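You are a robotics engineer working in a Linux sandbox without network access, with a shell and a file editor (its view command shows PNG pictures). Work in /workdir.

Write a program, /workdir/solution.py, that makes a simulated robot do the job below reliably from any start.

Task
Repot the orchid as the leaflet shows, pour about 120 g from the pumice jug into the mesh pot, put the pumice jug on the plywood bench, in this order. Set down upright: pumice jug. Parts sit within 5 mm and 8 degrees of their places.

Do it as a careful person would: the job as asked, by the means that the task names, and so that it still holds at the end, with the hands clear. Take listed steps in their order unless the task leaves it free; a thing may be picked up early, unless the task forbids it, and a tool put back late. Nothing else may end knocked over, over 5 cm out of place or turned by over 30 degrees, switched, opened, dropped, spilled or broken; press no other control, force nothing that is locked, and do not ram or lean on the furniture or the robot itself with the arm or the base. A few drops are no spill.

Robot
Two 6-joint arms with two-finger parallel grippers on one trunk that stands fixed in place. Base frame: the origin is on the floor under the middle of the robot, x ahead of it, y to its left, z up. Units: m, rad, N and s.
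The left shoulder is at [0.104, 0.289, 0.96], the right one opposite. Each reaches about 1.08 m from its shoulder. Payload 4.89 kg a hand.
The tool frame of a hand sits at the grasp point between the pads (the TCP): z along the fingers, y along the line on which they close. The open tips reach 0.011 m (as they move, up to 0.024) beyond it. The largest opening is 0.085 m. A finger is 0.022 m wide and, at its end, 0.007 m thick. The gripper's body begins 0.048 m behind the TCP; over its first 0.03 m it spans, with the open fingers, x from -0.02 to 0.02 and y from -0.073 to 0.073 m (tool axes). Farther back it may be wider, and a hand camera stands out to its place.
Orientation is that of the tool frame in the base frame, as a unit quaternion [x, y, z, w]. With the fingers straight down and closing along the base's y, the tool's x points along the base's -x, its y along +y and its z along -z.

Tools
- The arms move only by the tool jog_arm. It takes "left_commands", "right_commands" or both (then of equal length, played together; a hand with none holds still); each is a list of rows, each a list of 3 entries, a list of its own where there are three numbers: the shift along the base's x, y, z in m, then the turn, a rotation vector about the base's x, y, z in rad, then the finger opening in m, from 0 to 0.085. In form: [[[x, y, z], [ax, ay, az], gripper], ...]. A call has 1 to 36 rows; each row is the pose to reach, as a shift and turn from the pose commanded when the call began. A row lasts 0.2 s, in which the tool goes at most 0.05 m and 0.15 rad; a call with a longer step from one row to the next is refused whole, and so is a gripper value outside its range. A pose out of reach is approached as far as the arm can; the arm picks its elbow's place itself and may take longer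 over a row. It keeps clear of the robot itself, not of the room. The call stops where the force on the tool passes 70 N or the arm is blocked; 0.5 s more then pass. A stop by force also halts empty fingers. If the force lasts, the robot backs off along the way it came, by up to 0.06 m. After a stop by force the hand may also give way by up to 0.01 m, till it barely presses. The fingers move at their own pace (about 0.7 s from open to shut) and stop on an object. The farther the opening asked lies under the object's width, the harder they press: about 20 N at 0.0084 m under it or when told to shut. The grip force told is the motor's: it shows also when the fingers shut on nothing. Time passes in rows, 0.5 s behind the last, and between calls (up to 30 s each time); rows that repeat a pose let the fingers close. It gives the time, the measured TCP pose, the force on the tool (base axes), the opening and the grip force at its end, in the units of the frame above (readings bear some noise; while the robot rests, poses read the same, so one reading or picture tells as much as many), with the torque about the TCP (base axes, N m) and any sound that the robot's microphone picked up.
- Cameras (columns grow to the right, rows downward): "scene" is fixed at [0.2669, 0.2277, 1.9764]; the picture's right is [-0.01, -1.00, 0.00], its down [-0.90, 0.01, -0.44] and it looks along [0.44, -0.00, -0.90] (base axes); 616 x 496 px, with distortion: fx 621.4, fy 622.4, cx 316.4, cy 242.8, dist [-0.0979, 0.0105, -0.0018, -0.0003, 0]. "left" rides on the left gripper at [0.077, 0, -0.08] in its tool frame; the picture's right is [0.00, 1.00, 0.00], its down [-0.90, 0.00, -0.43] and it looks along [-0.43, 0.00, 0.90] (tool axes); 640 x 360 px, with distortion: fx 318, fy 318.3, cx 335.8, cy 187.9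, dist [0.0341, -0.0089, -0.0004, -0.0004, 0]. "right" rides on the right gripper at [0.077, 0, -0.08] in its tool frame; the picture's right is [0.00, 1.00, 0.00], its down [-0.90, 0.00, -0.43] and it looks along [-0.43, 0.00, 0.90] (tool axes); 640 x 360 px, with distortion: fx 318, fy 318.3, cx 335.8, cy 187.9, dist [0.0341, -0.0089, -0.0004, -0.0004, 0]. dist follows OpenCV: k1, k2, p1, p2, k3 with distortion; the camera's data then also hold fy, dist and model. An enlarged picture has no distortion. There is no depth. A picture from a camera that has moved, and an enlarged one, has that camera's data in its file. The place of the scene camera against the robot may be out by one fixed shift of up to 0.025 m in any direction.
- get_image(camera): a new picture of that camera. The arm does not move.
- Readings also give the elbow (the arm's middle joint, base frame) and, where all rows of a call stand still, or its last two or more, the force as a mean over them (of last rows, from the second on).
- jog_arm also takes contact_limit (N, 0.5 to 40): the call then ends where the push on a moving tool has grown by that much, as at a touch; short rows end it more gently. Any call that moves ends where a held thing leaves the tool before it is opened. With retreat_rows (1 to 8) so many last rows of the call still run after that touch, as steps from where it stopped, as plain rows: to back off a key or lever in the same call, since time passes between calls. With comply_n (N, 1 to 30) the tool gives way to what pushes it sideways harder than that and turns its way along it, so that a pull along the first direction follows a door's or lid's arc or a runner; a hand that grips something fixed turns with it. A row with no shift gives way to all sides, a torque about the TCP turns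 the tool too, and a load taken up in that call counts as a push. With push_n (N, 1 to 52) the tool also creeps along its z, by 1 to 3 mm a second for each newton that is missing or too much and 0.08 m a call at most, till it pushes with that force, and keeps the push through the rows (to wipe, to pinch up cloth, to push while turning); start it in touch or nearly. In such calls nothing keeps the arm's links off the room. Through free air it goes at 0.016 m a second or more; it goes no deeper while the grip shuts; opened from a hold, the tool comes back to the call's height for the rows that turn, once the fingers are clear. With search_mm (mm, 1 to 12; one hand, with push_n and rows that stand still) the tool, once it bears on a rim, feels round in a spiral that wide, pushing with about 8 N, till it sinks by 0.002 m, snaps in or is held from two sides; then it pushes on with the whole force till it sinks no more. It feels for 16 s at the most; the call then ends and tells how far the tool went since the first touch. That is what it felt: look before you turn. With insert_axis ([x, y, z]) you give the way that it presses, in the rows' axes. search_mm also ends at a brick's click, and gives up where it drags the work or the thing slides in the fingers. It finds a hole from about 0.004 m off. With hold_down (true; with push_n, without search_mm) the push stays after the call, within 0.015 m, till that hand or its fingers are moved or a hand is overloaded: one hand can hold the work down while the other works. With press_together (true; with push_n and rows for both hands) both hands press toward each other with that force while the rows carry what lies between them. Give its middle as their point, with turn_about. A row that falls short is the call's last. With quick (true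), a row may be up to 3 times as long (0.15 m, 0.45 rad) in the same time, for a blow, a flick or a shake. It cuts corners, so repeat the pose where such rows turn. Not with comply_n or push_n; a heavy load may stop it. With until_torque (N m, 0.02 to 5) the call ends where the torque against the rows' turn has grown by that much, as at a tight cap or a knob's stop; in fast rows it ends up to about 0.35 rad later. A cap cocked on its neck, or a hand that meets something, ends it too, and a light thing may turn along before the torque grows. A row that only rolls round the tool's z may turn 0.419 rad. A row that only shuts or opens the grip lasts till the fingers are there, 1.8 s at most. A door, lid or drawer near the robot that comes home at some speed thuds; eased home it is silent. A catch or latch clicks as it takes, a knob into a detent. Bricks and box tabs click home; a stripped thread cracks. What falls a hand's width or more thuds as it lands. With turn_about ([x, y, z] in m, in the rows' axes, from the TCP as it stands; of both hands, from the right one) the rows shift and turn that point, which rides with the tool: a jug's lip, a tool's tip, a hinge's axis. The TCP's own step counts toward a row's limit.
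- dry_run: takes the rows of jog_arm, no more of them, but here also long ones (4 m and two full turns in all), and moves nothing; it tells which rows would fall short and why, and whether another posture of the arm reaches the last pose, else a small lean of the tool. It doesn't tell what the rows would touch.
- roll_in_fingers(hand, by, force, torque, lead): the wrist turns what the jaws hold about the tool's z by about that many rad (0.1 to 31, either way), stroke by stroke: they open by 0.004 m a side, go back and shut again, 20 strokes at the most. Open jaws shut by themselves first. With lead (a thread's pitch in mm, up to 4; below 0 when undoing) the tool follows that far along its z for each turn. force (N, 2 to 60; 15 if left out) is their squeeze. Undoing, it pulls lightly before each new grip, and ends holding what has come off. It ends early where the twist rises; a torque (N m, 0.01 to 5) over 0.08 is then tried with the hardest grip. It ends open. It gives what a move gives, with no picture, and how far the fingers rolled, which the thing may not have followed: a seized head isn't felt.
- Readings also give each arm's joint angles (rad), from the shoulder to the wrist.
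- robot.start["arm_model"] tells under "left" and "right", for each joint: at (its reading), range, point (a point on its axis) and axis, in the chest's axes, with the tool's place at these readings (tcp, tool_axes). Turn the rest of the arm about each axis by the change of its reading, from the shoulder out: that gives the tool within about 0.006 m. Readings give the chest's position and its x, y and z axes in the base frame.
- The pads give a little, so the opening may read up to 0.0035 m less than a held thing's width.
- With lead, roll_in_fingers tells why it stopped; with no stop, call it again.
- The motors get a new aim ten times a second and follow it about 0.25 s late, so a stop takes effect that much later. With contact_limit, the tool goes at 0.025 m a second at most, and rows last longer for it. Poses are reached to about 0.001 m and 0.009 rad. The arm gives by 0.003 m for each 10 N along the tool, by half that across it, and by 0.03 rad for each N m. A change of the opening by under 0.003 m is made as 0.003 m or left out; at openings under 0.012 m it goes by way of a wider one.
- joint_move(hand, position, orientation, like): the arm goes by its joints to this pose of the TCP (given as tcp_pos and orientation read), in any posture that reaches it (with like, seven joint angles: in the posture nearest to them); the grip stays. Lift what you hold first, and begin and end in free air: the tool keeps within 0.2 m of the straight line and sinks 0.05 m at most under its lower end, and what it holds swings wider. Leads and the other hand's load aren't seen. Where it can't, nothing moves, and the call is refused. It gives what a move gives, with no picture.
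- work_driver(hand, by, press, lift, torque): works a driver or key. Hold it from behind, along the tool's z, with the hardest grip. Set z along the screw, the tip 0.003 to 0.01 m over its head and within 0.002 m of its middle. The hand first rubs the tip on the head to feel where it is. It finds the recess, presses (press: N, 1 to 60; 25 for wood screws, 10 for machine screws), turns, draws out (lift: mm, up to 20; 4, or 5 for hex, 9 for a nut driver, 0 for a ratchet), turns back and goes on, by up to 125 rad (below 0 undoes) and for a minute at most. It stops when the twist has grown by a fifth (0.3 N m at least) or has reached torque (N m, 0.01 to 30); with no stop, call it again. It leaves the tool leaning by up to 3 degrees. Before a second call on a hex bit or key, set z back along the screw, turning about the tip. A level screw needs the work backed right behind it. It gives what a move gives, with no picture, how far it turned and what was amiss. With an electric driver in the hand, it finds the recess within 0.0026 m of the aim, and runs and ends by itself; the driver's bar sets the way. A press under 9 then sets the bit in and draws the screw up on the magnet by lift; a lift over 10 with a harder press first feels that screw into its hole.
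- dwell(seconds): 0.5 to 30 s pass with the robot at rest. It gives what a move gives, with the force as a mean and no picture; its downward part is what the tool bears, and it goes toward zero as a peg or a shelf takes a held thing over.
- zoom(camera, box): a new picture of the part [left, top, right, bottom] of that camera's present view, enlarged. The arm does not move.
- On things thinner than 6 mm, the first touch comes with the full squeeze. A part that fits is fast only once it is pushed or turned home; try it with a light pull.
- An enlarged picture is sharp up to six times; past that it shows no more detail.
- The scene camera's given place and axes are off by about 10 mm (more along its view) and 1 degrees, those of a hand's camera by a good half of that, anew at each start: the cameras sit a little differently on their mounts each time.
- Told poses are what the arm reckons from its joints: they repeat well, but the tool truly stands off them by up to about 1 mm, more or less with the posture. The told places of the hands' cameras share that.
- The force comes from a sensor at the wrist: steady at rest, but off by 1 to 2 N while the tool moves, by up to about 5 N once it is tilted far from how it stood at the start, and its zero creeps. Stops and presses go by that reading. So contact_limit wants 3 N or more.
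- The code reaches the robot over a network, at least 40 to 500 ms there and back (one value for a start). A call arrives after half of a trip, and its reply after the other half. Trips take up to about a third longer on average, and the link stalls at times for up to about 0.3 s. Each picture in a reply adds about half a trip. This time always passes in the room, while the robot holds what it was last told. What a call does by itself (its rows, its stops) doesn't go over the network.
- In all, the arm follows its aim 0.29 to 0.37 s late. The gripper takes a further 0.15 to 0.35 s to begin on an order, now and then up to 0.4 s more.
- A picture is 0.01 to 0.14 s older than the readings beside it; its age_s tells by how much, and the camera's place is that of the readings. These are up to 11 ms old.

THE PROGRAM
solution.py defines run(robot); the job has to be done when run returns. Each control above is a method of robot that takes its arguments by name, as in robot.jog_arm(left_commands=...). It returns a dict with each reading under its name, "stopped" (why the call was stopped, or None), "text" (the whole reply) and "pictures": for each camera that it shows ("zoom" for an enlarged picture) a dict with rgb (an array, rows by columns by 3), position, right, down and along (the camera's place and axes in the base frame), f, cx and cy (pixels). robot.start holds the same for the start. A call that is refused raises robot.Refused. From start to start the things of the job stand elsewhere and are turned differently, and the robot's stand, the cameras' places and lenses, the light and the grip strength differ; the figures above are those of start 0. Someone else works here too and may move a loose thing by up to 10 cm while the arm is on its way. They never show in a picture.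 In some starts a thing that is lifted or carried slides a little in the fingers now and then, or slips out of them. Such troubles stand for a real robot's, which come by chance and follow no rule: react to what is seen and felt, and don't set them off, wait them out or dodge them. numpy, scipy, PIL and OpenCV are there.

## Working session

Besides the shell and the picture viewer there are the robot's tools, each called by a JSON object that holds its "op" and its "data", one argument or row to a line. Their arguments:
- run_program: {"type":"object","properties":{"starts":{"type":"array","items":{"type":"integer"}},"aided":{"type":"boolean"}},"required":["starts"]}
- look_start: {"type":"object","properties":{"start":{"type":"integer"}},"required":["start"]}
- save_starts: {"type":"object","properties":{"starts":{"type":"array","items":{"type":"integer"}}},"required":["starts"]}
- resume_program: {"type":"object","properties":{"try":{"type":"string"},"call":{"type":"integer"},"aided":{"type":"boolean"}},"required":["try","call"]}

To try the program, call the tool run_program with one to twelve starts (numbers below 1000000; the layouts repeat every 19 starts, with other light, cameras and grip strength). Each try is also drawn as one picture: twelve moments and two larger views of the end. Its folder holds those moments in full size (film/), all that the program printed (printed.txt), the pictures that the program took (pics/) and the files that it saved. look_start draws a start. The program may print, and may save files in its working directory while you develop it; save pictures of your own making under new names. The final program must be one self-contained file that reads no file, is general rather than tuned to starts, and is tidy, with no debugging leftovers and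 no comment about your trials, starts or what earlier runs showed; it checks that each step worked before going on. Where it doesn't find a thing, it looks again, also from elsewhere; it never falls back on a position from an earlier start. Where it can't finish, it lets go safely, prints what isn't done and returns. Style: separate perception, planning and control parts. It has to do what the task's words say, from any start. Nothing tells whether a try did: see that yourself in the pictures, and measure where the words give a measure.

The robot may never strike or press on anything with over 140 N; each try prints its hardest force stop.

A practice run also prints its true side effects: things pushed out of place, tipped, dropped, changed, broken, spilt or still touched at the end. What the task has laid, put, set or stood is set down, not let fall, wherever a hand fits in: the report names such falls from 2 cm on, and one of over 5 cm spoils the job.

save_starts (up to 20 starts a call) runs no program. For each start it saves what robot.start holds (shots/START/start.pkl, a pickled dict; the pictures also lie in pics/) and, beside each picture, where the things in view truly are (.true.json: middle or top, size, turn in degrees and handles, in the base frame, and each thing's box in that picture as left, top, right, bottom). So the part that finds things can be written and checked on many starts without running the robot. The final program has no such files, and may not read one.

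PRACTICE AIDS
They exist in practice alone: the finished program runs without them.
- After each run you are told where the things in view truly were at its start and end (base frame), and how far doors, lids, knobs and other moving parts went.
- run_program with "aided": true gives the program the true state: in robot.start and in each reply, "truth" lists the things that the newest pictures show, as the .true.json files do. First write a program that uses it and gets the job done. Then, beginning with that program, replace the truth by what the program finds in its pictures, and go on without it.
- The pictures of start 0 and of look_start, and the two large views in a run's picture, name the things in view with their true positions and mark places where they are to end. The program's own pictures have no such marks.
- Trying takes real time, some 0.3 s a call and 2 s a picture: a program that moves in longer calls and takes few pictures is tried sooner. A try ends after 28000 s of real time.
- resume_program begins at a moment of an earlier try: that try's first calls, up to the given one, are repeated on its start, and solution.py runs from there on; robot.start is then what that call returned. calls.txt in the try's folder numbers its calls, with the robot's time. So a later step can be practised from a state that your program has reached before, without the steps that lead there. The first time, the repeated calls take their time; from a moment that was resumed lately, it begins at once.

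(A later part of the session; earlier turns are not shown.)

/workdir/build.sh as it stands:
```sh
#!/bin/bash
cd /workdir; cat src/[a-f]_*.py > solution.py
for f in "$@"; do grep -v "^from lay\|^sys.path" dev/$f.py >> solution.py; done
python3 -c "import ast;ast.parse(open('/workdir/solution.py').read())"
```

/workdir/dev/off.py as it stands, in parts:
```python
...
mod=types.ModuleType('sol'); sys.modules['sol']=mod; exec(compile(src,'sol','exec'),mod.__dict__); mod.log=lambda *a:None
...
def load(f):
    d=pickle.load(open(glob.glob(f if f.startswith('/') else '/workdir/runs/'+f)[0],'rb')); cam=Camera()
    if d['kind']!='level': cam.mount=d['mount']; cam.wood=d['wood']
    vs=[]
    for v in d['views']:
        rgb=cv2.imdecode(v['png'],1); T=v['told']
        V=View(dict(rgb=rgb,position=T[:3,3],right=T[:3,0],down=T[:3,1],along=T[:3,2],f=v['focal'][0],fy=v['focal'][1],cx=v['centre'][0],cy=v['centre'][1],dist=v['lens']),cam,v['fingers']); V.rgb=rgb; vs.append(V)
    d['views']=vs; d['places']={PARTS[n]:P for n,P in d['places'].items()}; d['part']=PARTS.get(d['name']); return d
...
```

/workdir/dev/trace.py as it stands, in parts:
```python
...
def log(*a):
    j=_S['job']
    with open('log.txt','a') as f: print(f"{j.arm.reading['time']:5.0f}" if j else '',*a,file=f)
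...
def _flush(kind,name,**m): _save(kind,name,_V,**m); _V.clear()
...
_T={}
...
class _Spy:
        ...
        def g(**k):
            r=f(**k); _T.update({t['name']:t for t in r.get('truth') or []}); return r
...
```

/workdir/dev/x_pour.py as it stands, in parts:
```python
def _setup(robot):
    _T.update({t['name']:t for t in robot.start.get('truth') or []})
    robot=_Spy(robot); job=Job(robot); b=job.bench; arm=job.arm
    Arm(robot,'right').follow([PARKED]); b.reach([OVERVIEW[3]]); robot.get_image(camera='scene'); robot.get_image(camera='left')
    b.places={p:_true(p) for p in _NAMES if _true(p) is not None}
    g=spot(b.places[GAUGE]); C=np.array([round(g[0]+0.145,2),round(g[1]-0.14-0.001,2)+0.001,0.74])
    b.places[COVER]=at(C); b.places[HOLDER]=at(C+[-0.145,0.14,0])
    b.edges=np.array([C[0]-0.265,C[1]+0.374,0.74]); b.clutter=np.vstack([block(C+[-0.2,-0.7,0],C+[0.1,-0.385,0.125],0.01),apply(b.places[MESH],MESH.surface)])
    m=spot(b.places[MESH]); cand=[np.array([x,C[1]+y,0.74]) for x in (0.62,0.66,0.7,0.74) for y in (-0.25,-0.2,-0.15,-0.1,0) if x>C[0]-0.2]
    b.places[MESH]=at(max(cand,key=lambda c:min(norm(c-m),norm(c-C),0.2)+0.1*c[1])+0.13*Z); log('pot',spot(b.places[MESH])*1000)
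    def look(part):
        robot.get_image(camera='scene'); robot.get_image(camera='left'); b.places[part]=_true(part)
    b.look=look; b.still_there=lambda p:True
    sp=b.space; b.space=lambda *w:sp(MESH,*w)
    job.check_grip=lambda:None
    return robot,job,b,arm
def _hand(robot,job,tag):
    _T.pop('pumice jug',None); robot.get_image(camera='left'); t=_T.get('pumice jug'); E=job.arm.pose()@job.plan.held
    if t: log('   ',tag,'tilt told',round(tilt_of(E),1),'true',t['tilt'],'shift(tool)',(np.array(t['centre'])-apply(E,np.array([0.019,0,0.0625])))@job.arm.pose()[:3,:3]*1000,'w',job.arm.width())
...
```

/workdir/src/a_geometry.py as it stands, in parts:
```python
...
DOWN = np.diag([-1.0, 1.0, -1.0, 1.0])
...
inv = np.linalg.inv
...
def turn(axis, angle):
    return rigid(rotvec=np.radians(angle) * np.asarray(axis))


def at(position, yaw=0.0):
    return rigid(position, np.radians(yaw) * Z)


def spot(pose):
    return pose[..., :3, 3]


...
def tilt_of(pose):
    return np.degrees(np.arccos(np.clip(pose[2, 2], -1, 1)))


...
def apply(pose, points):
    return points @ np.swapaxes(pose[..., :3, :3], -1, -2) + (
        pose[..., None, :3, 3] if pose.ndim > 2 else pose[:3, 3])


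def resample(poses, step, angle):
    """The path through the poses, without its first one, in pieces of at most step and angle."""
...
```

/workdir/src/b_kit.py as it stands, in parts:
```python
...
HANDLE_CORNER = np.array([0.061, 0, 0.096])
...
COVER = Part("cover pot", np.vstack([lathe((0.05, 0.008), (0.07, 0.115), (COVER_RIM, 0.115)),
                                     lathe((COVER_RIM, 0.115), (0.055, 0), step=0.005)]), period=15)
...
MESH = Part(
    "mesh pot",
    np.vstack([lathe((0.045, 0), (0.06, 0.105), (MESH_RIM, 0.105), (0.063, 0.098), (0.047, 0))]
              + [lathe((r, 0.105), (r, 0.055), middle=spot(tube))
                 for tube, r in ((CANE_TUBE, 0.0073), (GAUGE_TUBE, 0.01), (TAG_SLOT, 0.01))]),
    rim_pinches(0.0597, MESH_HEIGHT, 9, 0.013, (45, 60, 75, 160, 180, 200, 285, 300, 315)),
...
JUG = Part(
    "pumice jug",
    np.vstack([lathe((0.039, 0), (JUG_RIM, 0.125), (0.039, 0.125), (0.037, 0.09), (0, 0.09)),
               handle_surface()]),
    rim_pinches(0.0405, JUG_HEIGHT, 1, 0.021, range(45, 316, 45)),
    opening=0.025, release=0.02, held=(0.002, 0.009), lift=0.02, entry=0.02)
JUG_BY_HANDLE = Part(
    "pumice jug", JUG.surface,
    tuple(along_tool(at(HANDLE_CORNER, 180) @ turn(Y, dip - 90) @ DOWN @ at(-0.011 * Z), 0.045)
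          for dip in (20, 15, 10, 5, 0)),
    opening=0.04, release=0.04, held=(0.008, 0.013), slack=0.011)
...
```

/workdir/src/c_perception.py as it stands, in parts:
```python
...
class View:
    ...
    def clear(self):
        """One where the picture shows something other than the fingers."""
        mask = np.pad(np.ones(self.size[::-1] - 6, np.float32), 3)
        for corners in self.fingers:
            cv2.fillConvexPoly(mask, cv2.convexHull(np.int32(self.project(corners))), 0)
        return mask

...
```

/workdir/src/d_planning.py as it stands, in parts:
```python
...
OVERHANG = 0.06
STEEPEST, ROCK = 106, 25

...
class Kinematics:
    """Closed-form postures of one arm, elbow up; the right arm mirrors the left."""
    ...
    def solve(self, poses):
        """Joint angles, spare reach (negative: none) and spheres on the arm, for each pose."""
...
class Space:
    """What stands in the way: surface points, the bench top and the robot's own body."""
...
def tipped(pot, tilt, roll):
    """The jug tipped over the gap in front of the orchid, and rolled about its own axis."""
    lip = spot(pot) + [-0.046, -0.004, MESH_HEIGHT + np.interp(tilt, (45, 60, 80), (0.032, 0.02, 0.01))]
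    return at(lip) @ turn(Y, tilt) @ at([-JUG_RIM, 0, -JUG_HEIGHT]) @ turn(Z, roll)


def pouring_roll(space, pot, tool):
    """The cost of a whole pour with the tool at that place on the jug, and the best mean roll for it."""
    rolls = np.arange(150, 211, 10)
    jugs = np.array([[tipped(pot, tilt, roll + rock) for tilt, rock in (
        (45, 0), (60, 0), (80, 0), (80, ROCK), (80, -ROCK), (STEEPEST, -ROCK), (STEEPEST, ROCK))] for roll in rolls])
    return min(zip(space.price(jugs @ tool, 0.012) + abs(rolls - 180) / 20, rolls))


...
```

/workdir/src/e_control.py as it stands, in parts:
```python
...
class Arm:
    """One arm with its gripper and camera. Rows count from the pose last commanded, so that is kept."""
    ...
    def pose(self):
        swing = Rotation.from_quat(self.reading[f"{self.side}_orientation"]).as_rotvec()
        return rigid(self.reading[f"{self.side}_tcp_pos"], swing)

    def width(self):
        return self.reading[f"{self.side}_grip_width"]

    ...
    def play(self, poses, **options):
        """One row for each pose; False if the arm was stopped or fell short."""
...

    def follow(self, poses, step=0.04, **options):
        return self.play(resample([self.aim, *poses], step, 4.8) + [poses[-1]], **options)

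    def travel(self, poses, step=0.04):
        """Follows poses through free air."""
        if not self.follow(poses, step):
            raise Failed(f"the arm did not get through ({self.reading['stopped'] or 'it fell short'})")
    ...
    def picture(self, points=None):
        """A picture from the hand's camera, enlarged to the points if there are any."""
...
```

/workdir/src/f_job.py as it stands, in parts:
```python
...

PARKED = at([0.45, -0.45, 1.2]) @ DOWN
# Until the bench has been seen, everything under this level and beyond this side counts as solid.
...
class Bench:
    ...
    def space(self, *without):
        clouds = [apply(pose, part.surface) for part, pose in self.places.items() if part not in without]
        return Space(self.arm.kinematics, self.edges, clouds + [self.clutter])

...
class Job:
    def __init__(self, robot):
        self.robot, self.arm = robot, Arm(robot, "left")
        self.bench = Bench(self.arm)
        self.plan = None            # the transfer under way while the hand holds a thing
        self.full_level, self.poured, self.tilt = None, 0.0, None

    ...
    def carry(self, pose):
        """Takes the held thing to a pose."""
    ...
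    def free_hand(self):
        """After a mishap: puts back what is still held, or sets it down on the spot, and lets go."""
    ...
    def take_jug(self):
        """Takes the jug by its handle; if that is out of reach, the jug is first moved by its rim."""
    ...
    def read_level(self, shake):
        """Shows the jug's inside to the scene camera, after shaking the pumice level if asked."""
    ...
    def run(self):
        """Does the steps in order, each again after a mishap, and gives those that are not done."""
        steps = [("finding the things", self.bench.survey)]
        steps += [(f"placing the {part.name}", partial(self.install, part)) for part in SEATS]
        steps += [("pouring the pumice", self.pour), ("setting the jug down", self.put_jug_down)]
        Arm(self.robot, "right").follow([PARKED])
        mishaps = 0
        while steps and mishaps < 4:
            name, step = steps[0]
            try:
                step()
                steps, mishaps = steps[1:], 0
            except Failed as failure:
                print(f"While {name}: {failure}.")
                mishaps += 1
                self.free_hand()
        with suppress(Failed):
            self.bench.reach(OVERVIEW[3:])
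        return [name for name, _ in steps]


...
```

```bash
cd /workdir; cat dev/t_jug.py; cat mont.py; ls runs/038_start105 runs/038_start105/pics | head -80; cat runs/038_start103/log.txt
```

```text
from off import *
import json,re
def cases():
    for run in ('037_start103','037_start110','038_start103','038_start105','038_start110','038_start113'):
        R='/workdir/runs/'+run; d=load(run+'/d*level*'); ds=sorted(glob.glob(R+'/d*level*')); d=load(ds[0]); held=inv(d['tool'])@d['jugs'][-1]
        cam=Camera(); m=glob.glob('/workdir/runs/034_start'+run[-3:]+'/d002*')
        if m: cam.mount=load(m[0])['mount']
        lens=rigid([0.077,0,-0.08])@np.block([[np.column_stack([[0,1,0],[-np.cos(.4468),0,-np.sin(.4468)],[-np.sin(.4468),0,np.cos(.4468)]]),np.zeros((3,1))],[np.zeros((1,3)),1]])
        L=[l for l in open(R+'/log.txt') if 'tilt told' in l]; F=sorted(glob.glob(R+'/pics/*left.png'))[-len(L):]
        for l,f in zip(L,F):
            j=json.load(open(f[:-3]+'json')); j['rgb']=cv2.imread(f)[...,::-1]; v=View(j,cam); v.rgb=j['rgb']; tool=v.told@inv(lens); v.fingers=finger_corners(tool,0.0109)
            m=re.search(r'(\w+) tilt told ([\d.]+) true (\d+) shift\(tool\) \[([^\]]*)\]',l)
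            yield run,m.group(1),float(m.group(3))-float(m.group(2)),np.array(m.group(4).split(),float),v,tool,held
if __name__=='__main__':
    ims=[]
    for run,tag,dt,sh,v,tool,held in cases():
        if tag!='peak': continue
        seen,su=held_pose(JUG,v,tool,held); c=np.array([0.019,0,0.0625])
        print(run,tag,'true',round(dt),sh,'| fit',round(tilt_of(tool@seen)-tilt_of(tool@held),1),(apply(seen,c)-apply(held,c))*1000,round(su,2))
        ims.append(draw(v,[(LOOKS[JUG],tool@seen,(0,0,255))],2)[:660,380:960])
    cv2.imwrite('/workdir/pics/t1.png',np.hstack([ims[k] for k in (10,14,19)]))
import sys, cv2, numpy as np
def mont(files, out, cols=3, scale=1.0):
    ims=[cv2.imread(f) if isinstance(f,str) else f for f in files]
    if scale!=1: ims=[cv2.resize(i,None,fx=scale,fy=scale,interpolation=cv2.INTER_AREA if scale<1 else cv2.INTER_CUBIC) for i in ims]
    h=max(i.shape[0] for i in ims); w=max(i.shape[1] for i in ims)
    rows=(len(ims)+cols-1)//cols
    M=np.zeros((rows*h,cols*w,3),np.uint8)
    for k,i in enumerate(ims):
        M[k//cols*h:k//cols*h+i.shape[0],k%cols*w:k%cols*w+i.shape[1]]=i
    cv2.imwrite(out,M)
if __name__=='__main__':
    mont(sys.argv[4:],sys.argv[1],int(sys.argv[2]),float(sys.argv[3]))
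runs/038_start105:
calls.txt
d001_level_jug.pkl
d002_level_jug.pkl
d003_level_jug.pkl
d004_level_jug.pkl
d005_level_jug.pkl
d006_level_jug.pkl
d007_level_jug.pkl
film
film.png
log.txt
pics
printed.txt
solution.py

runs/038_start105/pics:
000_left.json
000_left.png
000_right.json
000_right.png
000_scene.json
000_scene.png
004_scene.json
004_scene.png
005_left.json
005_left.png
006_scene.json
006_scene.png
007_left.json
007_left.png
022_scene.json
022_scene.png
023_left.json
023_left.png
034_left.json
034_left.png
038_zoom.json
038_zoom.png
040_zoom.json
040_zoom.png
042_zoom.json
042_zoom.png
049_zoom.json
049_zoom.png
051_zoom.json
051_zoom.png
054_zoom.json
054_zoom.png
055_left.json
055_left.png
071_left.json
071_left.png
079_zoom.json
079_zoom.png
081_zoom.json
081_zoom.png
083_zoom.json
083_zoom.png
084_left.json
084_left.png
097_left.json
097_left.png
104_zoom.json
104_zoom.png
106_zoom.json
106_zoom.png
109_zoom.json
109_zoom.png
110_left.json
110_left.png
122_left.json
122_left.png
130_zoom.json
130_zoom.png
132_zoom.json
132_zoom.png
134_zoom.json
134_zoom.png
135_left.json
    6 pot [620.  61. 870.]
   49   carried pumice jug w 0.0051 servo [-0.7  0.5 -0.4]
   54   lower pumice jug [0. 0.] free False h 0.7 [-0.4 -0.2  0.7]
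   75 force 0.0 22.3 0.0109
   76 force 0.001 22.6 0.0109
   78 force 0.0 23.5 0.0109
   78     taken tilt told 0.3 true 0 shift(tool) [ 0.3 -0.6  0.1] w 0.0109
   84   carried pumice jug w 0.0109 servo [ 0.1 -0.8 -0.6]
   88   rim [ -6.2 -24.7  15.2] 0.85
   88   rim [ -6.  -23.9  14.5] 0.93
   88   rim [ -5.4 -22.8  13.6] 0.96
   88 level 67.4
   93   carried pumice jug w 0.0109 servo [-0.1 -0.1  0.1]
  108   rim [ -6.2 -24.7  15. ] 0.87
  108   rim [ -5.8 -24.   14.3] 0.88
  108   rim [ -5.4 -22.7  13.2] 0.92
  108 level 66.9
  108     up tilt told 38.2 true 38 shift(tool) [ 0.3 -0.6  0.1] w 0.0109
  108 roll 160 rock 45
  115   carried pumice jug w 0.0109 servo [0.4 0.5 0. ]
  170     peak tilt told 77.7 true 67 shift(tool) [-6.1  2.4  9.2] w 0.0112
  180   carried pumice jug w 0.0109 servo [ 0.4 -0.4  0.1]
  195   rim [ -3.9 -24.6  12.2] 0.83
  195   rim [ -3.  -23.   10.9] 0.94
  195   rim [ -0.4 -19.2   7.8] 0.69
  195 level 61.6
  195 ROUND 78 61.6
  195     up tilt told 37.9 true 34 shift(tool) [-3.  -1.7  8.7] w 0.0109
  202   carried pumice jug w 0.0109 servo [0.7 0.1 0.2]
  257     peak tilt told 81.7 true 69 shift(tool) [-7.2  0.8 13.5] w 0.0109
  267   carried pumice jug w 0.0109 servo [ 0.1 -0.1  0.4]
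  282   rim [ -2.2 -24.7  10.6] 0.83
  282   rim [ -1.2 -22.8   8.8] 0.87
  282   rim [  2.6 -16.4   3.6] 0.7
  282 level 61.2
  282 ROUND 82 61.2
  282     up tilt told 38.1 true 33 shift(tool) [-1.9 -2.3 11.9] w 0.0112
  289   carried pumice jug w 0.0112 servo [0.8 0.4 0.4]
  345     peak tilt told 84.5 true 76 shift(tool) [-2.4  1.  13.2] w 0.0109
  355   carried pumice jug w 0.0109 servo [ 0.5 -0.2  0.7]
  370   rim [  1.2 -23.7   3.4] 0.86
  370   rim [  4.7 -16.6  -4. ] 0.68
  370   rim [  9.3  -9.  -13.1] 0.64
  370 level 61.4
  370 ROUND 85 61.4
  370     up tilt told 38.3 true 30 shift(tool) [  4.  -10.8  11.3] w 0.0115
  377   carried pumice jug w 0.0112 servo [1.3 0.6 0.5]
```

```bash
cd /workdir; python3 mont.py pics/t1.png 3 1 runs/038_start105/pics/{034,055,071}_left.png runs/038_start110/pics/$(ls runs/038_start110/pics | grep left.png | sed -n 8p) runs/038_start113/pics/$(ls runs/038_start113/pics | grep left.png | sed -n 9p) runs/038_start103/pics/$(ls runs/038_start103/pics | grep left.png | sed -n 9p); cat runs/038_start105/calls.txt | sed -n 55,85p | cut -c1-200
```

```text
55 167.6 s jog_arm
56 168.6 s jog_arm
57 170.7 s jog_arm
58 170.9 s zoom
59 172.3 s jog_arm
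60 172.4 s zoom
61 173.8 s jog_arm
62 173.9 s zoom
63 175.2 s get_image
64 181.3 s jog_arm
65 189.3 s jog_arm
66 197.2 s jog_arm
67 205.1 s jog_arm
68 213.0 s jog_arm
69 220.9 s jog_arm
70 228.8 s jog_arm
71 235.9 s jog_arm
72 236.1 s get_image
73 239.2 s jog_arm
74 246.5 s jog_arm
75 254.4 s jog_arm
76 255.3 s jog_arm
77 257.4 s jog_arm
78 257.6 s zoom
79 259.0 s jog_arm
80 259.1 s zoom
81 260.5 s jog_arm
82 260.6 s zoom
83 262.0 s get_image
84 268.2 s jog_arm
85 276.1 s jog_arm
```

View /workdir/pics/t1.png

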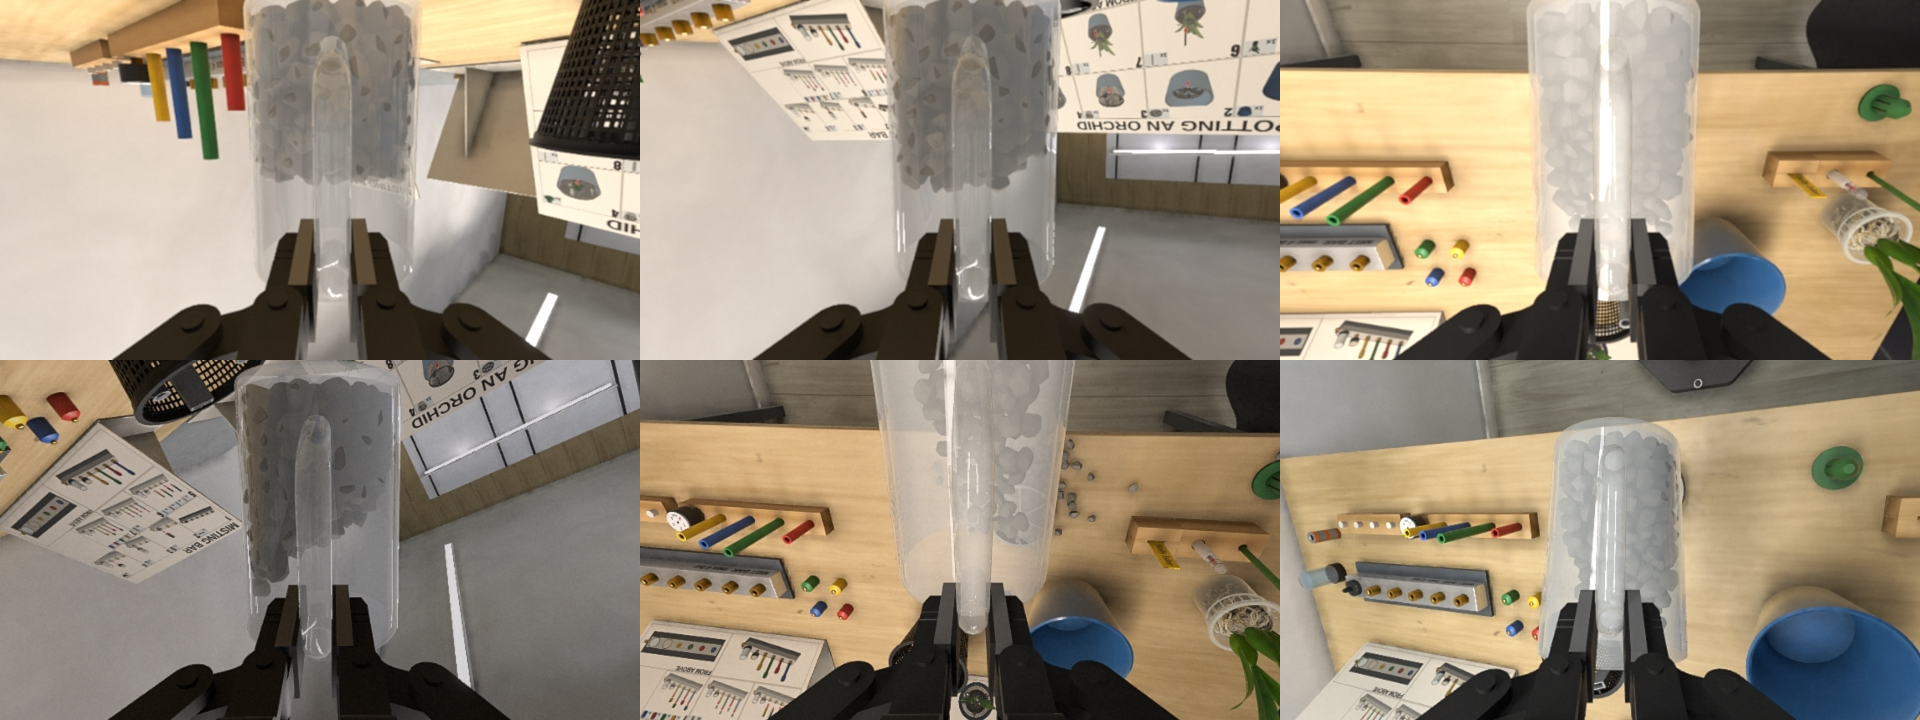

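View /workdir/runs/038_start105/film.png

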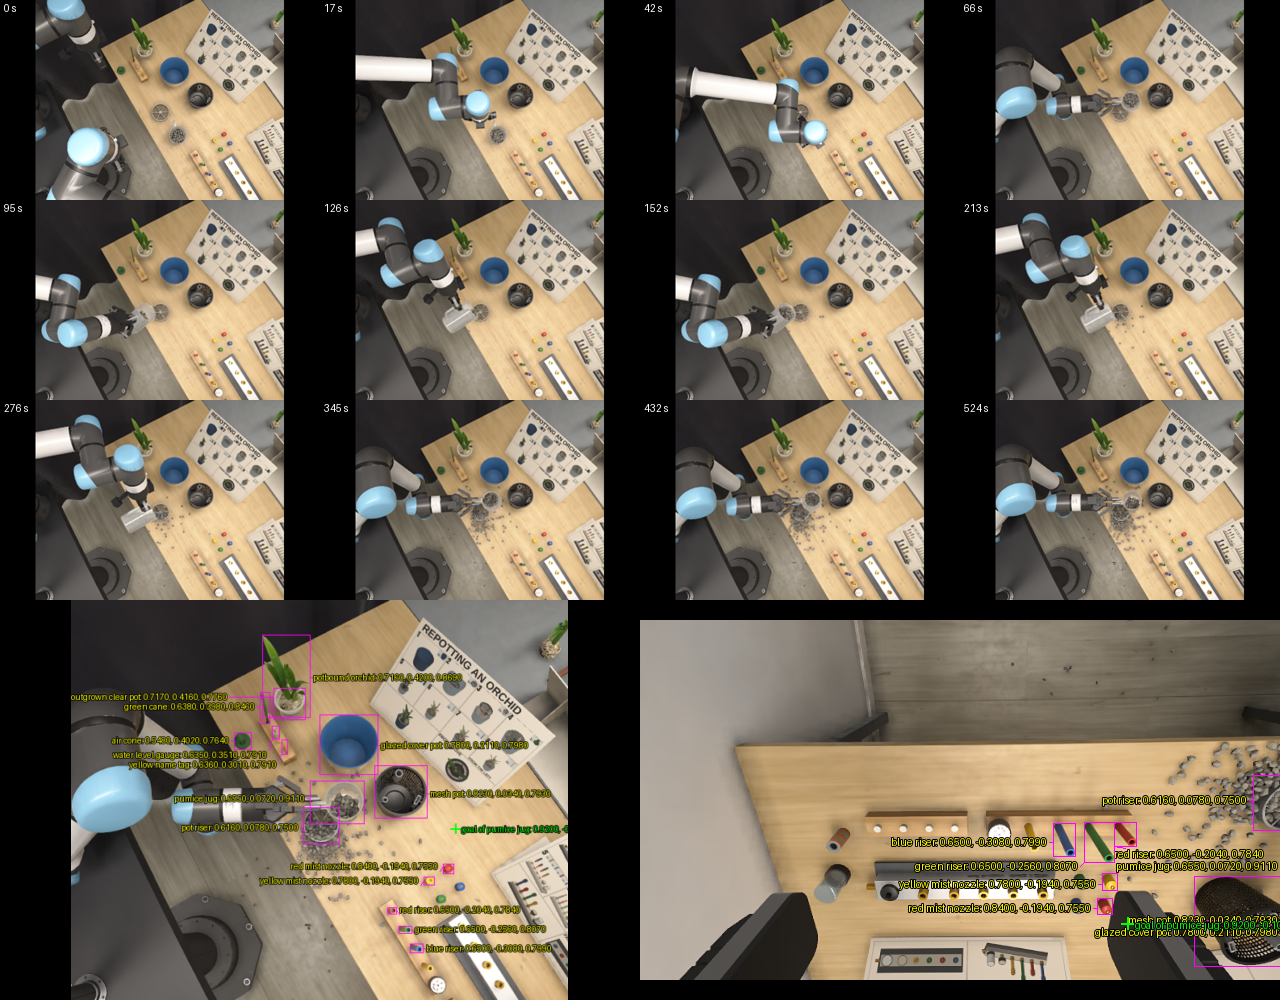

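```bash
cd /workdir; python3 - <<'E'
import json,glob
f=sorted(glob.glob('shots/*/pics/000_scene.true.json'))[0]
d=json.load(open(f))
for t in (d if isinstance(d,list) else d.get('things',d)):
    if 'jug' in str(t): print(t)
E
python3 - <<'E'
import pickle,glob,numpy as np
P=[pickle.load(open(f,'rb')) for f in glob.glob('/workdir/shots/*/start.pkl')]
for k in ('right_tcp_pos','left_tcp_pos','chest position'):
    a=np.array([p[k] for p in P]); print(k,a.min(0),a.max(0))
print(P[0].keys())
E
```

```text
{'name': 'pumice jug', 'centre': [0.76, -0.043, 0.803], 'size': [0.123, 0.084, 0.125], 'yaw': 111.0, 'tilt': 0, 'foot_top_z': [0.74, 0.865], 'handles': [[0.741, 0.008, 0.811]], 'box': [411, 250, 475, 310]}
right_tcp_pos [ 0.4473 -0.2109  1.1347] [ 0.5357 -0.0466  1.2198]
left_tcp_pos [0.4394 0.2104 1.1169] [0.6146 0.4599 1.218 ]
chest position [-2.000e-04 -2.000e-04  9.598e-01] [1.000e-04 2.000e-04 9.602e-01]
dict_keys(['stopped', 'text', 'time', 'left_tcp_pos', 'left_orientation', 'left_wrist_force', 'left_wrist_torque', 'left_grip_width', 'left_finger_force', 'left_joint angles', 'left_elbow', 'right_tcp_pos', 'right_orientation', 'right_wrist_force', 'right_wrist_torque', 'right_grip_width', 'right_finger_force', 'right_joint angles', 'right_elbow', 'chest position', 'chest axes', 'pictures', 'arm_model'])
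```

```bash
cd /workdir; python3 - <<'E'
import re
p='src/e_control.py'; s=open(p).read()
s=s.replace("""    def follow(self, poses, step=0.04, **options):
        return self.play(resample([self.aim, *poses], step, 4.8) + [poses[-1]], **options)

    def travel(self, poses, step=0.04):
        \"\"\"Follows poses through free air.\"\"\"
        if not self.follow(poses, step):""","""    def follow(self, poses, step=0.04, angle=4.8, **options):
        return self.play(resample([self.aim, *poses], step, angle) + [poses[-1]], **options)

    def travel(self, poses, angle=4.8):
        \"\"\"Follows poses through free air.\"\"\"
        if not self.follow(poses, angle=angle):""")
open(p,'w').write(s)
p='src/f_job.py'; s=open(p).read()
s=s.replace("PARKED = at([0.45, -0.45, 1.2]) @ DOWN","# The right hand keeps out of the way, with its camera looking across the bench.\nWATCHING = at([0.6, -0.42, 1.2], 90) @ turn(Y, -40) @ DOWN")
s=s.replace("""        self.robot, self.arm = robot, Arm(robot, "left")""","""        self.robot, self.arm, self.watcher = robot, Arm(robot, "left"), Arm(robot, "right")""")
s=s.replace("""Arm(self.robot, "right").follow([PARKED])""","self.watcher.follow([WATCHING])")
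open(p,'w').write(s)
p='dev/x_pour.py'; s=open(p).read()
s=s.replace("Arm(robot,'right').follow([PARKED])","job.watcher.follow([WATCHING])")
s=s[:s.index('def _hand')]+'''
def _hand(robot,job,tag,side=True):
    _T.pop('pumice jug',None); arm=job.arm; E=arm.pose()@job.plan.held; _V.clear()
    arm.picture(apply(E,JUG.surface))
    if side: job.watcher.picture(np.vstack([apply(E,JUG.surface),apply(job.bench.places[COVER],COVER.surface)]))
    t=_T.get('pumice jug')
    if side: _flush('side','jug',held=job.plan.held,true=t)
    if t: log('   ',tag,'told',round(tilt_of(E),1),'true',t['tilt'],(np.array(t['centre'])-apply(E,np.array([0.019,0,0.0625])))@job.arm.pose()[:3,:3]*1000,'w',job.arm.width())
def run(robot):
    robot,job,b,arm=_setup(robot)
    rock,tilts=40,(86,89,91,92.5,93.5,94.5,95.5,96.5)
    for k in range(3):
        try: job.take_jug(); break
        except Failed as f: log('FAIL',f); job.free_hand()
    log('force',arm.reading['left_finger_force'])
    first=job.read_level(False)
    pot,held=b.places[MESH],job.plan.held
    roll=pouring_roll(b.space(JUG),pot,inv(held))[1]; log('roll',roll,'rock',rock)
    for tilt in tilts:
        job.carry(tipped(pot,45,roll))
        arm.travel(np.array([tipped(pot,a,roll) for a in (52,60,70)])@inv(held)); _hand(robot,job,'before')
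        arm.travel(np.array([tipped(pot,a,roll) for a in (80,tilt)])@inv(held))
        poses=[tipped(pot,tilt,roll+r) for a in range(3) for r in rock*np.array([.2,.4,.6,.8,1,1,.8,.6,.4,.2,0,-.2,-.4,-.6,-.8,-1,-1,-.8,-.6,-.4,-.2,0])]
        arm.travel(np.array(poses+[tipped(pot,a,roll) for a in (80,75,70)])@inv(held),8.3); _hand(robot,job,'after')
        if 'ound' in arm.reading['text']: log(arm.reading['text'])
        arm.travel(np.array([tipped(pot,a,roll) for a in (60,52,45)])@inv(held))
        lv=job.read_level(True); log('ROUND',tilt,round(lv*1000,1))
        if (first-lv)*2450>110: break
    print('levels',round(first*1000,1),round(lv*1000,1),'tilt',tilt)
'''
open(p,'w').write(s)
E
grep -n "travel(" src/*.py | head -20; sed -i 's/^STEEPEST, ROCK = 106, 25/STEEPEST, ROCK = 102, 40/' src/d_planning.py; ./build.sh trace x_pour
```

```text
src/e_control.py:46:    def travel(self, poses, angle=4.8):
src/f_job.py:59:                self.arm.travel([*way[::2], pose])
src/f_job.py:191:            self.arm.travel([*way[::2], way[-1]])
src/f_job.py:216:        arm.travel([*way[::2], way[-1]])
src/f_job.py:311:            arm.travel([swayed(jug, angle) @ inv(held) for angle in (30, 60, 60, 30, 0, -33)])
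src/f_job.py:313:            arm.travel([swayed(jug, angle) @ inv(held)])
src/f_job.py:328:        self.arm.travel(np.array(poses) @ inv(held))
```

{"op": "run_program", "data": {
  "starts": [103,105,110,113],
  "aided": true
}}

```text
start 103: the program crashed; ended at 10 s after 10 calls; force stops 0; side effects: none; picture: runs/039_start103/film.png
truly, at the start (base frame, m): pot riser middle [0.501, 0.01, 0.75], turned -35.0 degrees; mesh pot middle [0.708, -0.065, 0.793], turned 175.0 degrees; air cone middle [0.483, 0.226, 0.764], turned -15.0 degrees; potbound orchid middle [0.763, 0.454, 0.869], turned -80.0 degrees; green cane middle [0.538, 0.399, 0.846], turned -90.0 degrees; water level gauge middle [0.535, 0.351, 0.791], turned -90.0 degrees; yellow name tag middle [0.536, 0.301, 0.791], turned -90.0 degrees; pumice jug middle [0.694, 0.069, 0.803], turned -1.0 degrees; plywood bench top [0.76, -0.129, 0.74], turned -90.0 degrees
truly, at the end (base frame, m): pot riser middle [0.501, 0.01, 0.75], turned -35.0 degrees; mesh pot middle [0.708, -0.065, 0.793], turned 175.0 degrees; air cone middle [0.483, 0.226, 0.764], turned -15.0 degrees; potbound orchid middle [0.763, 0.454, 0.869], turned -80.0 degrees; green cane middle [0.538, 0.399, 0.846], turned -90.0 degrees; water level gauge middle [0.535, 0.351, 0.791], turned -90.0 degrees; yellow name tag middle [0.536, 0.301, 0.791], turned -90.0 degrees; pumice jug middle [0.694, 0.069, 0.803], turned -1.0 degrees; plywood bench top [0.76, -0.129, 0.74], turned -90.0 degrees; blue riser middle [0.55, -0.308, 0.799], turned -90.0 degrees; green riser middle [0.55, -0.256, 0.807], turned -90.0 degrees; glazed cover pot middle [0.68, 0.211, 0.798], turned -90.0 degrees
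Traceback (most recent call last):
  File "solution.py", line 1591, in run
    first=job.read_level(False)
  File "solution.py", line 1409, in read_level
    jug = showing_pose(self.bench.space(JUG), self.plan.held, spot(finder.told), spot(self.bench.places[COVER]))
                                              ^^^^^^^^^^^^^^
AttributeError: 'NoneType' object has no attribute 'held'

start 105: the program crashed; ended at 9 s after 10 calls; force stops 0; side effects: none; picture: runs/039_start105/film.png
truly, at the start (base frame, m): pot riser middle [0.616, 0.078, 0.75], turned -89.0 degrees; mesh pot middle [0.823, 0.034, 0.793], turned 90.0 degrees; air cone middle [0.548, 0.402, 0.764], turned -74.0 degrees; potbound orchid middle [0.716, 0.42, 0.869], turned -73.0 degrees; green cane middle [0.638, 0.398, 0.846], turned -90.0 degrees; water level gauge middle [0.635, 0.351, 0.791], turned -90.0 degrees; yellow name tag middle [0.636, 0.301, 0.791], turned -90.0 degrees; pumice jug middle [0.627, -0.059, 0.803], turned 73.0 degrees; plywood bench top [0.86, -0.129, 0.74], turned -90.0 degrees
truly, at the end (base frame, m): pot riser middle [0.616, 0.078, 0.75], turned -89.0 degrees; mesh pot middle [0.823, 0.034, 0.793], turned 90.0 degrees; air cone middle [0.548, 0.402, 0.764], turned -74.0 degrees; potbound orchid middle [0.716, 0.42, 0.869], turned -73.0 degrees; green cane middle [0.638, 0.398, 0.846], turned -90.0 degrees; water level gauge middle [0.635, 0.351, 0.791], turned -90.0 degrees; yellow name tag middle [0.636, 0.301, 0.791], turned -90.0 degrees; pumice jug middle [0.627, -0.059, 0.803], turned 73.0 degrees; plywood bench top [0.86, -0.129, 0.74], turned -90.0 degrees; yellow riser middle [0.65, -0.36, 0.792], turned -90.0 degrees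; blue riser middle [0.65, -0.308, 0.799], turned -90.0 degrees; pressure gauge middle [0.65, -0.412, 0.771], turned -90.0 degrees; green riser middle [0.65, -0.256, 0.807], turned -90.0 degrees
Traceback (most recent call last):
  File "solution.py", line 1591, in run
    first=job.read_level(False)
  File "solution.py", line 1409, in read_level
    jug = showing_pose(self.bench.space(JUG), self.plan.held, spot(finder.told), spot(self.bench.places[COVER]))
                                              ^^^^^^^^^^^^^^
AttributeError: 'NoneType' object has no attribute 'held'

start 110: the program crashed; ended at 9 s after 10 calls; force stops 0; side effects: none; picture: runs/039_start110/film.png
truly, at the start (base frame, m): pot riser middle [0.677, 0.228, 0.75], turned -95.0 degrees; mesh pot middle [0.846, 0.064, 0.793], turned 105.0 degrees; air cone middle [0.741, 0.429, 0.764], turned 47.0 degrees; potbound orchid middle [0.834, 0.5, 0.869], turned -99.0 degrees; green cane middle [0.688, 0.448, 0.846], turned -90.0 degrees; water level gauge middle [0.685, 0.401, 0.791], turned -90.0 degrees; yellow name tag middle [0.686, 0.351, 0.791], turned -90.0 degrees; pumice jug middle [0.676, -0.045, 0.803], turned -150.0 degrees; plywood bench top [0.91, -0.079, 0.74], turned -90.0 degrees
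truly, at the end (base frame, m): pot riser middle [0.677, 0.228, 0.75], turned -95.0 degrees; mesh pot middle [0.846, 0.064, 0.793], turned 105.0 degrees; air cone middle [0.741, 0.429, 0.764], turned 47.0 degrees; potbound orchid middle [0.834, 0.5, 0.869], turned -99.0 degrees; green cane middle [0.688, 0.448, 0.846], turned -90.0 degrees; water level gauge middle [0.685, 0.401, 0.791], turned -90.0 degrees; yellow name tag middle [0.686, 0.351, 0.791], turned -90.0 degrees; pumice jug middle [0.676, -0.045, 0.803], turned -150.0 degrees; plywood bench top [0.91, -0.079, 0.74], turned -90.0 degrees; yellow riser middle [0.7, -0.31, 0.792], turned -90.0 degrees; pressure gauge middle [0.7, -0.362, 0.771], turned -90.0 degrees; blue riser middle [0.7, -0.258, 0.799], turned -90.0 degrees
Traceback (most recent call last):
  File "solution.py", line 1591, in run
    first=job.read_level(False)
  File "solution.py", line 1409, in read_level
    jug = showing_pose(self.bench.space(JUG), self.plan.held, spot(finder.told), spot(self.bench.places[COVER]))
                                              ^^^^^^^^^^^^^^
AttributeError: 'NoneType' object has no attribute 'held'

start 113: the program crashed; ended at 12 s after 10 calls; force stops 0; side effects: none; picture: runs/039_start113/film.png
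truly, at the start (base frame, m): pot riser middle [0.719, 0.075, 0.75], turned -176.0 degrees; mesh pot middle [0.958, -0.054, 0.793], turned -156.0 degrees; air cone middle [0.659, 0.375, 0.764], turned -28.0 degrees; potbound orchid middle [0.83, 0.377, 0.869], turned -71.0 degrees; green cane middle [0.738, 0.349, 0.846], turned -90.0 degrees; water level gauge middle [0.735, 0.301, 0.791], turned -90.0 degrees; yellow name tag middle [0.736, 0.251, 0.791], turned -90.0 degrees; pumice jug middle [0.779, -0.056, 0.803], turned 88.0 degrees; plywood bench top [0.96, -0.179, 0.74], turned -90.0 degrees; green riser middle [0.75, -0.306, 0.807], turned -90.0 degrees; red riser middle [0.75, -0.254, 0.784], turned -90.0 degrees; blue riser middle [0.75, -0.358, 0.799], turned -90.0 degrees
truly, at the end (base frame, m): pot riser middle [0.719, 0.075, 0.75], turned -176.0 degrees; mesh pot middle [0.958, -0.054, 0.793], turned -156.0 degrees; air cone middle [0.659, 0.375, 0.764], turned -28.0 degrees; potbound orchid middle [0.83, 0.377, 0.869], turned -71.0 degrees; green cane middle [0.738, 0.349, 0.846], turned -90.0 degrees; water level gauge middle [0.735, 0.301, 0.791], turned -90.0 degrees; yellow name tag middle [0.736, 0.251, 0.791], turned -90.0 degrees; pumice jug middle [0.779, -0.056, 0.803], turned 88.0 degrees; plywood bench top [0.96, -0.179, 0.74], turned -90.0 degrees; blue riser middle [0.75, -0.358, 0.799], turned -90.0 degrees; yellow riser middle [0.75, -0.41, 0.792], turned -90.0 degrees; green riser middle [0.75, -0.306, 0.807], turned -90.0 degrees; pressure gauge middle [0.75, -0.462, 0.771], turned -90.0 degrees
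Traceback (most recent call last):
  File "solution.py", line 1591, in run
    first=job.read_level(False)
  File "solution.py", line 1409, in read_level
    jug = showing_pose(self.bench.space(JUG), self.plan.held, spot(finder.told), spot(self.bench.places[COVER]))
                                              ^^^^^^^^^^^^^^
AttributeError: 'NoneType' object has no attribute 'held'
```

```bash
cd /workdir; head -5 runs/039_start10{3,5}/log.txt; cat > dev/t1.py <<'E'
from off import *
st=pickle.load(open(glob.glob('/workdir/shots/*/start.pkl')[0],'rb')); K=Kinematics(st,'left')
for C in ([0.68,0.211,0.74],[0.78,0.261,0.74],[0.88,0.161,0.74],[0.62,0.061,0.842]):
    C=np.array(C); sp=Space(K,np.array([C[0]-0.265,C[1]+0.374,0.74]),[np.zeros((1,3))]); pot=at(C+0.028*Z)
    for rock,steep in ((25,106),(35,100),(40,98),(40,102)):
        mod.ROCK,mod.STEEPEST=rock,steep
        print(C,rock,steep,[tuple(np.round(pouring_roll(sp,pot,g.tool),1)) for g in JUG_BY_HANDLE.grasps])
E
cd dev; python3 t1.py 2>&1 | sed 's/np.float64//g'
```

```text
==> runs/039_start103/log.txt <==
    8 pot [620.  61. 870.]
    8 FAIL there is no room to pour
    8 MISHAP there is no room to pour | w 0.0851 [499.1 199.7 1199.5] yaw -179.9 tilt 179.8 None
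    8 FAIL there is no room to pour
    8 MISHAP there is no room to pour | w 0.0851 [499.1 199.7 1199.5] yaw -179.9 tilt 179.8 None

==> runs/039_start105/log.txt <==
    7 pot [620.  61. 870.]
    7 FAIL there is no room to pour
    7 MISHAP there is no room to pour | w 0.085 [499.7 199.8 1200.0] yaw -180.0 tilt 179.8 None
    7 FAIL there is no room to pour
    7 MISHAP there is no room to pour | w 0.085 [499.7 199.8 1200.0] yaw -180.0 tilt 179.8 None
[0.7 0.2 0.7] 25 106 [((0.0), (180.0)), ((0.0), (180.0)), ((0.0), (180.0)), ((0.0), (180.0)), ((0.0), (180.0))]
[0.7 0.2 0.7] 35 100 [((inf), (150.0)), ((inf), (150.0)), ((inf), (150.0)), ((inf), (150.0)), ((inf), (150.0))]
[0.7 0.2 0.7] 40 98 [((inf), (150.0)), ((inf), (150.0)), ((inf), (150.0)), ((inf), (150.0)), ((inf), (150.0))]
[0.7 0.2 0.7] 40 102 [((inf), (150.0)), ((inf), (150.0)), ((inf), (150.0)), ((inf), (150.0)), ((inf), (150.0))]
[0.8 0.3 0.7] 25 106 [((1.7), (160.0)), ((0.7), (180.0)), ((0.0), (180.0)), ((0.0), (180.0)), ((0.0), (180.0))]
[0.8 0.3 0.7] 35 100 [((inf), (150.0)), ((inf), (150.0)), ((inf), (150.0)), ((inf), (150.0)), ((inf), (150.0))]
[0.8 0.3 0.7] 40 98 [((inf), (150.0)), ((inf), (150.0)), ((inf), (150.0)), ((inf), (150.0)), ((inf), (150.0))]
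[0.8 0.3 0.7] 40 102 [((inf), (150.0)), ((inf), (150.0)), ((inf), (150.0)), ((inf), (150.0)), ((inf), (150.0))]
[0.9 0.2 0.7] 25 106 [((inf), (150.0)), ((inf), (150.0)), ((inf), (150.0)), ((inf), (150.0)), ((inf), (150.0))]
[0.9 0.2 0.7] 35 100 [((inf), (150.0)), ((inf), (150.0)), ((inf), (150.0)), ((inf), (150.0)), ((inf), (150.0))]
[0.9 0.2 0.7] 40 98 [((inf), (150.0)), ((inf), (150.0)), ((inf), (150.0)), ((inf), (150.0)), ((inf), (150.0))]
[0.9 0.2 0.7] 40 102 [((inf), (150.0)), ((inf), (150.0)), ((inf), (150.0)), ((inf), (150.0)), ((inf), (150.0))]
[0.6 0.1 0.8] 25 106 [((1.1), (170.0)), ((0.6), (170.0)), ((0.3), (180.0)), ((0.0), (180.0)), ((0.0), (180.0))]
[0.6 0.1 0.8] 35 100 [((inf), (150.0)), ((inf), (150.0)), ((inf), (150.0)), ((inf), (150.0)), ((inf), (150.0))]
[0.6 0.1 0.8] 40 98 [((inf), (150.0)), ((inf), (150.0)), ((inf), (150.0)), ((inf), (150.0)), ((inf), (150.0))]
[0.6 0.1 0.8] 40 102 [((inf), (150.0)), ((inf), (150.0)), ((inf), (150.0)), ((inf), (150.0)), ((inf), (150.0))]
```

```bash
cd /workdir; python3 - <<'E'
p='src/d_planning.py'; s=open(p).read()
s=s.replace("""    jugs = np.array([[tipped(pot, tilt, roll + rock) for tilt, rock in (
        (45, 0), (60, 0), (80, 0), (80, ROCK), (80, -ROCK), (STEEPEST, -ROCK), (STEEPEST, ROCK))] for roll in rolls])
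""","""    stages = [(45, 0), (60, 0), (80, 0), (80, ROCK), (STEEPEST, ROCK), (STEEPEST, 0), (STEEPEST, -ROCK), (80, -ROCK)]
    jugs = np.array([[tipped(pot, tilt, roll + rock) for tilt, rock in stages] for roll in rolls])
""")
open(p,'w').write(s)
E
cat > dev/t1.py <<'E'
from off import *
st=pickle.load(open(glob.glob('/workdir/shots/*/start.pkl')[0],'rb')); K=Kinematics(st,'left')
import json
Cs=set()
for f in glob.glob('/workdir/shots/*/pics/000_scene.true.json'):
    d=json.load(open(f))
    for t in (d if isinstance(d,list) else d.get('things',d)):
        if t['name']=='plywood bench': Cs.add((round(t['centre'][0]-0.08,2),round(t['centre'][1]+0.34,3)))
for C in sorted(Cs):
    C=np.array([*C,0.74]); sp=Space(K,np.array([C[0]-0.265,C[1]+0.374,0.74]),[np.zeros((1,3))]); pot=at(C+0.028*Z)
    for rock,steep in ((40,98),(40,102)):
        mod.ROCK,mod.STEEPEST=rock,steep
        print(C*1000,rock,steep,' '.join('%.1f/%d'%pouring_roll(sp,pot,g.tool) for g in JUG_BY_HANDLE.grasps))
E
cd dev; python3 t1.py 2>&1
```

```text
Traceback (most recent call last):
  File "/workdir/dev/t1.py", line 8, in <module>
    if t['name']=='plywood bench': Cs.add((round(t['centre'][0]-0.08,2),round(t['centre'][1]+0.34,3)))
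                                                 ~^^^^^^^^^^
KeyError: 'centre'
```

```bash
cd /workdir/dev; sed -i "s/t\['centre'\]/t['top']/g" t1.py; python3 t1.py 2>&1 | tail -30
```

```text
[680. 161. 740.] 40 98 0.0/180 0.0/180 0.0/180 0.0/180 0.0/180
[680. 161. 740.] 40 102 0.0/180 0.0/180 0.0/180 0.0/180 0.0/180
[730. 161. 740.] 40 98 0.6/170 0.1/180 0.0/180 0.0/180 0.0/180
[730. 161. 740.] 40 102 1.4/170 0.6/170 0.1/180 0.0/180 0.0/180
[730. 261. 740.] 40 98 0.0/180 0.0/180 0.0/180 0.0/180 0.0/180
[730. 261. 740.] 40 102 0.0/180 0.0/180 0.0/180 0.0/180 0.0/180
[780. 161. 740.] 40 98 inf/150 inf/150 0.6/170 0.1/180 0.0/180
[780. 161. 740.] 40 102 inf/150 inf/150 inf/150 0.6/170 0.0/180
[780. 211. 740.] 40 98 1.3/170 0.5/180 0.0/180 0.0/180 0.0/180
[780. 211. 740.] 40 102 inf/150 1.4/170 0.5/180 0.0/180 0.0/180
[780. 261. 740.] 40 98 0.4/180 0.0/180 0.0/180 0.0/180 0.0/180
[780. 261. 740.] 40 102 1.3/170 0.3/180 0.0/180 0.0/180 0.0/180
[830. 211. 740.] 40 98 inf/150 inf/150 1.5/170 0.5/180 0.0/180
[830. 211. 740.] 40 102 inf/150 inf/150 inf/150 1.5/170 0.4/180
[830. 261. 740.] 40 98 inf/150 inf/150 0.4/180 0.0/180 0.0/180
[830. 261. 740.] 40 102 inf/150 inf/150 inf/150 0.3/180 0.0/180
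[880. 161. 740.] 40 98 inf/150 inf/150 inf/150 inf/150 inf/150
[880. 161. 740.] 40 102 inf/150 inf/150 inf/150 inf/150 inf/150
[880. 261. 740.] 40 98 inf/150 inf/150 inf/150 inf/150 0.3/180
[880. 261. 740.] 40 102 inf/150 inf/150 inf/150 inf/150 1.5/170
```

```bash
cd /workdir/dev; cat > t1.py <<'E'
from off import *
import json
st=pickle.load(open(glob.glob('/workdir/shots/*/start.pkl')[0],'rb')); K=Kinematics(st,'left')
for f in sorted(glob.glob('/workdir/shots/*/pics/000_scene.true.json')):
    d=json.load(open(f))
    for t in (d if isinstance(d,list) else d.get('things',d)):
        if t['name']=='plywood bench' and t['top'][0]>0.9: print(f.split('/')[3],round(t['top'][0]-0.08,2),round(t['top'][1]+0.34,3),end='; ')
print()
for C in ([0.88,0.161,0.74],[0.88,0.261,0.74],[0.83,0.211,0.74]):
  C=np.array(C); sp=Space(K,np.array([C[0]-0.265,C[1]+0.374,0.74]),[np.zeros((1,3))]); pot=at(C+0.028*Z)
  for head in (0,-6):
    for tilt in (92,96,100):
        out=[]
        for dip in (10,5,0,-5):
            tool=at(HANDLE_CORNER, 180) @ turn(Y, dip - 90) @ DOWN @ at(-0.011 * Z)
            R=np.arange(90,271); lip=spot(pot)+[-0.046,0,0]
            J=np.array([at(lip,head)@at(-lip)@tipped(pot,tilt,r) for r in R])@tool
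            ok=K.solve(J)[1]>0; out.append((int(R[ok].min()),int(R[ok].max())) if ok.any() else None)
        print(C*1000,head,tilt,out)
E
python3 t1.py 2>&1 | tail -30
```

```text
0 0.88 0.261; 12 0.88 0.161; 14 0.83 0.211; 15 0.83 0.261; 18 0.88 0.161; 6 0.88 0.161; 
[880. 161. 740.] 0 92 [(97, 191), (106, 204), (111, 216), (113, 230)]
[880. 161. 740.] 0 96 [(97, 177), (106, 190), (110, 203), (112, 218)]
[880. 161. 740.] 0 100 [(97, 162), (105, 176), (109, 189), (112, 203)]
[880. 161. 740.] -6 92 [(92, 197), (91, 215), (105, 232), (110, 248)]
[880. 161. 740.] -6 96 [(94, 175), (92, 195), (104, 216), (109, 240)]
[880. 161. 740.] -6 100 [(97, 151), (92, 172), (103, 193), (108, 220)]
[880. 261. 740.] 0 92 [(90, 218), (90, 235), (102, 249), (108, 255)]
[880. 261. 740.] 0 96 [(90, 198), (90, 220), (101, 241), (107, 256)]
[880. 261. 740.] 0 100 [(90, 173), (90, 196), (100, 224), (106, 252)]
[880. 261. 740.] -6 92 [(97, 239), (90, 253), (90, 253), (100, 249)]
[880. 261. 740.] -6 96 [(101, 218), (90, 247), (90, 255), (98, 250)]
[880. 261. 740.] -6 100 [(109, 164), (92, 225), (90, 256), (97, 251)]
[830. 211. 740.] 0 92 [(90, 229), (96, 241), (106, 252), (111, 260)]
[830. 211. 740.] 0 96 [(90, 217), (95, 232), (105, 247), (109, 258)]
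[830. 211. 740.] 0 100 [(90, 201), (95, 219), (104, 238), (108, 255)]
[830. 211. 740.] -6 92 [(90, 245), (90, 255), (90, 263), (105, 253)]
[830. 211. 740.] -6 96 [(90, 235), (90, 251), (90, 262), (103, 255)]
[830. 211. 740.] -6 100 [(90, 215), (90, 242), (90, 259), (102, 256)]
```

```bash
cd /workdir; sed -i 's/for dip in (20, 15, 10, 5, 0))/for dip in (20, 15, 10, 5, 0, -5, -10, -15))/' src/b_kit.py; sed -i 's/^STEEPEST, ROCK = 102, 40/STEEPEST, ROCK = 99, 40/' src/d_planning.py; ./build.sh trace x_pour
```

```text
(no output)
```

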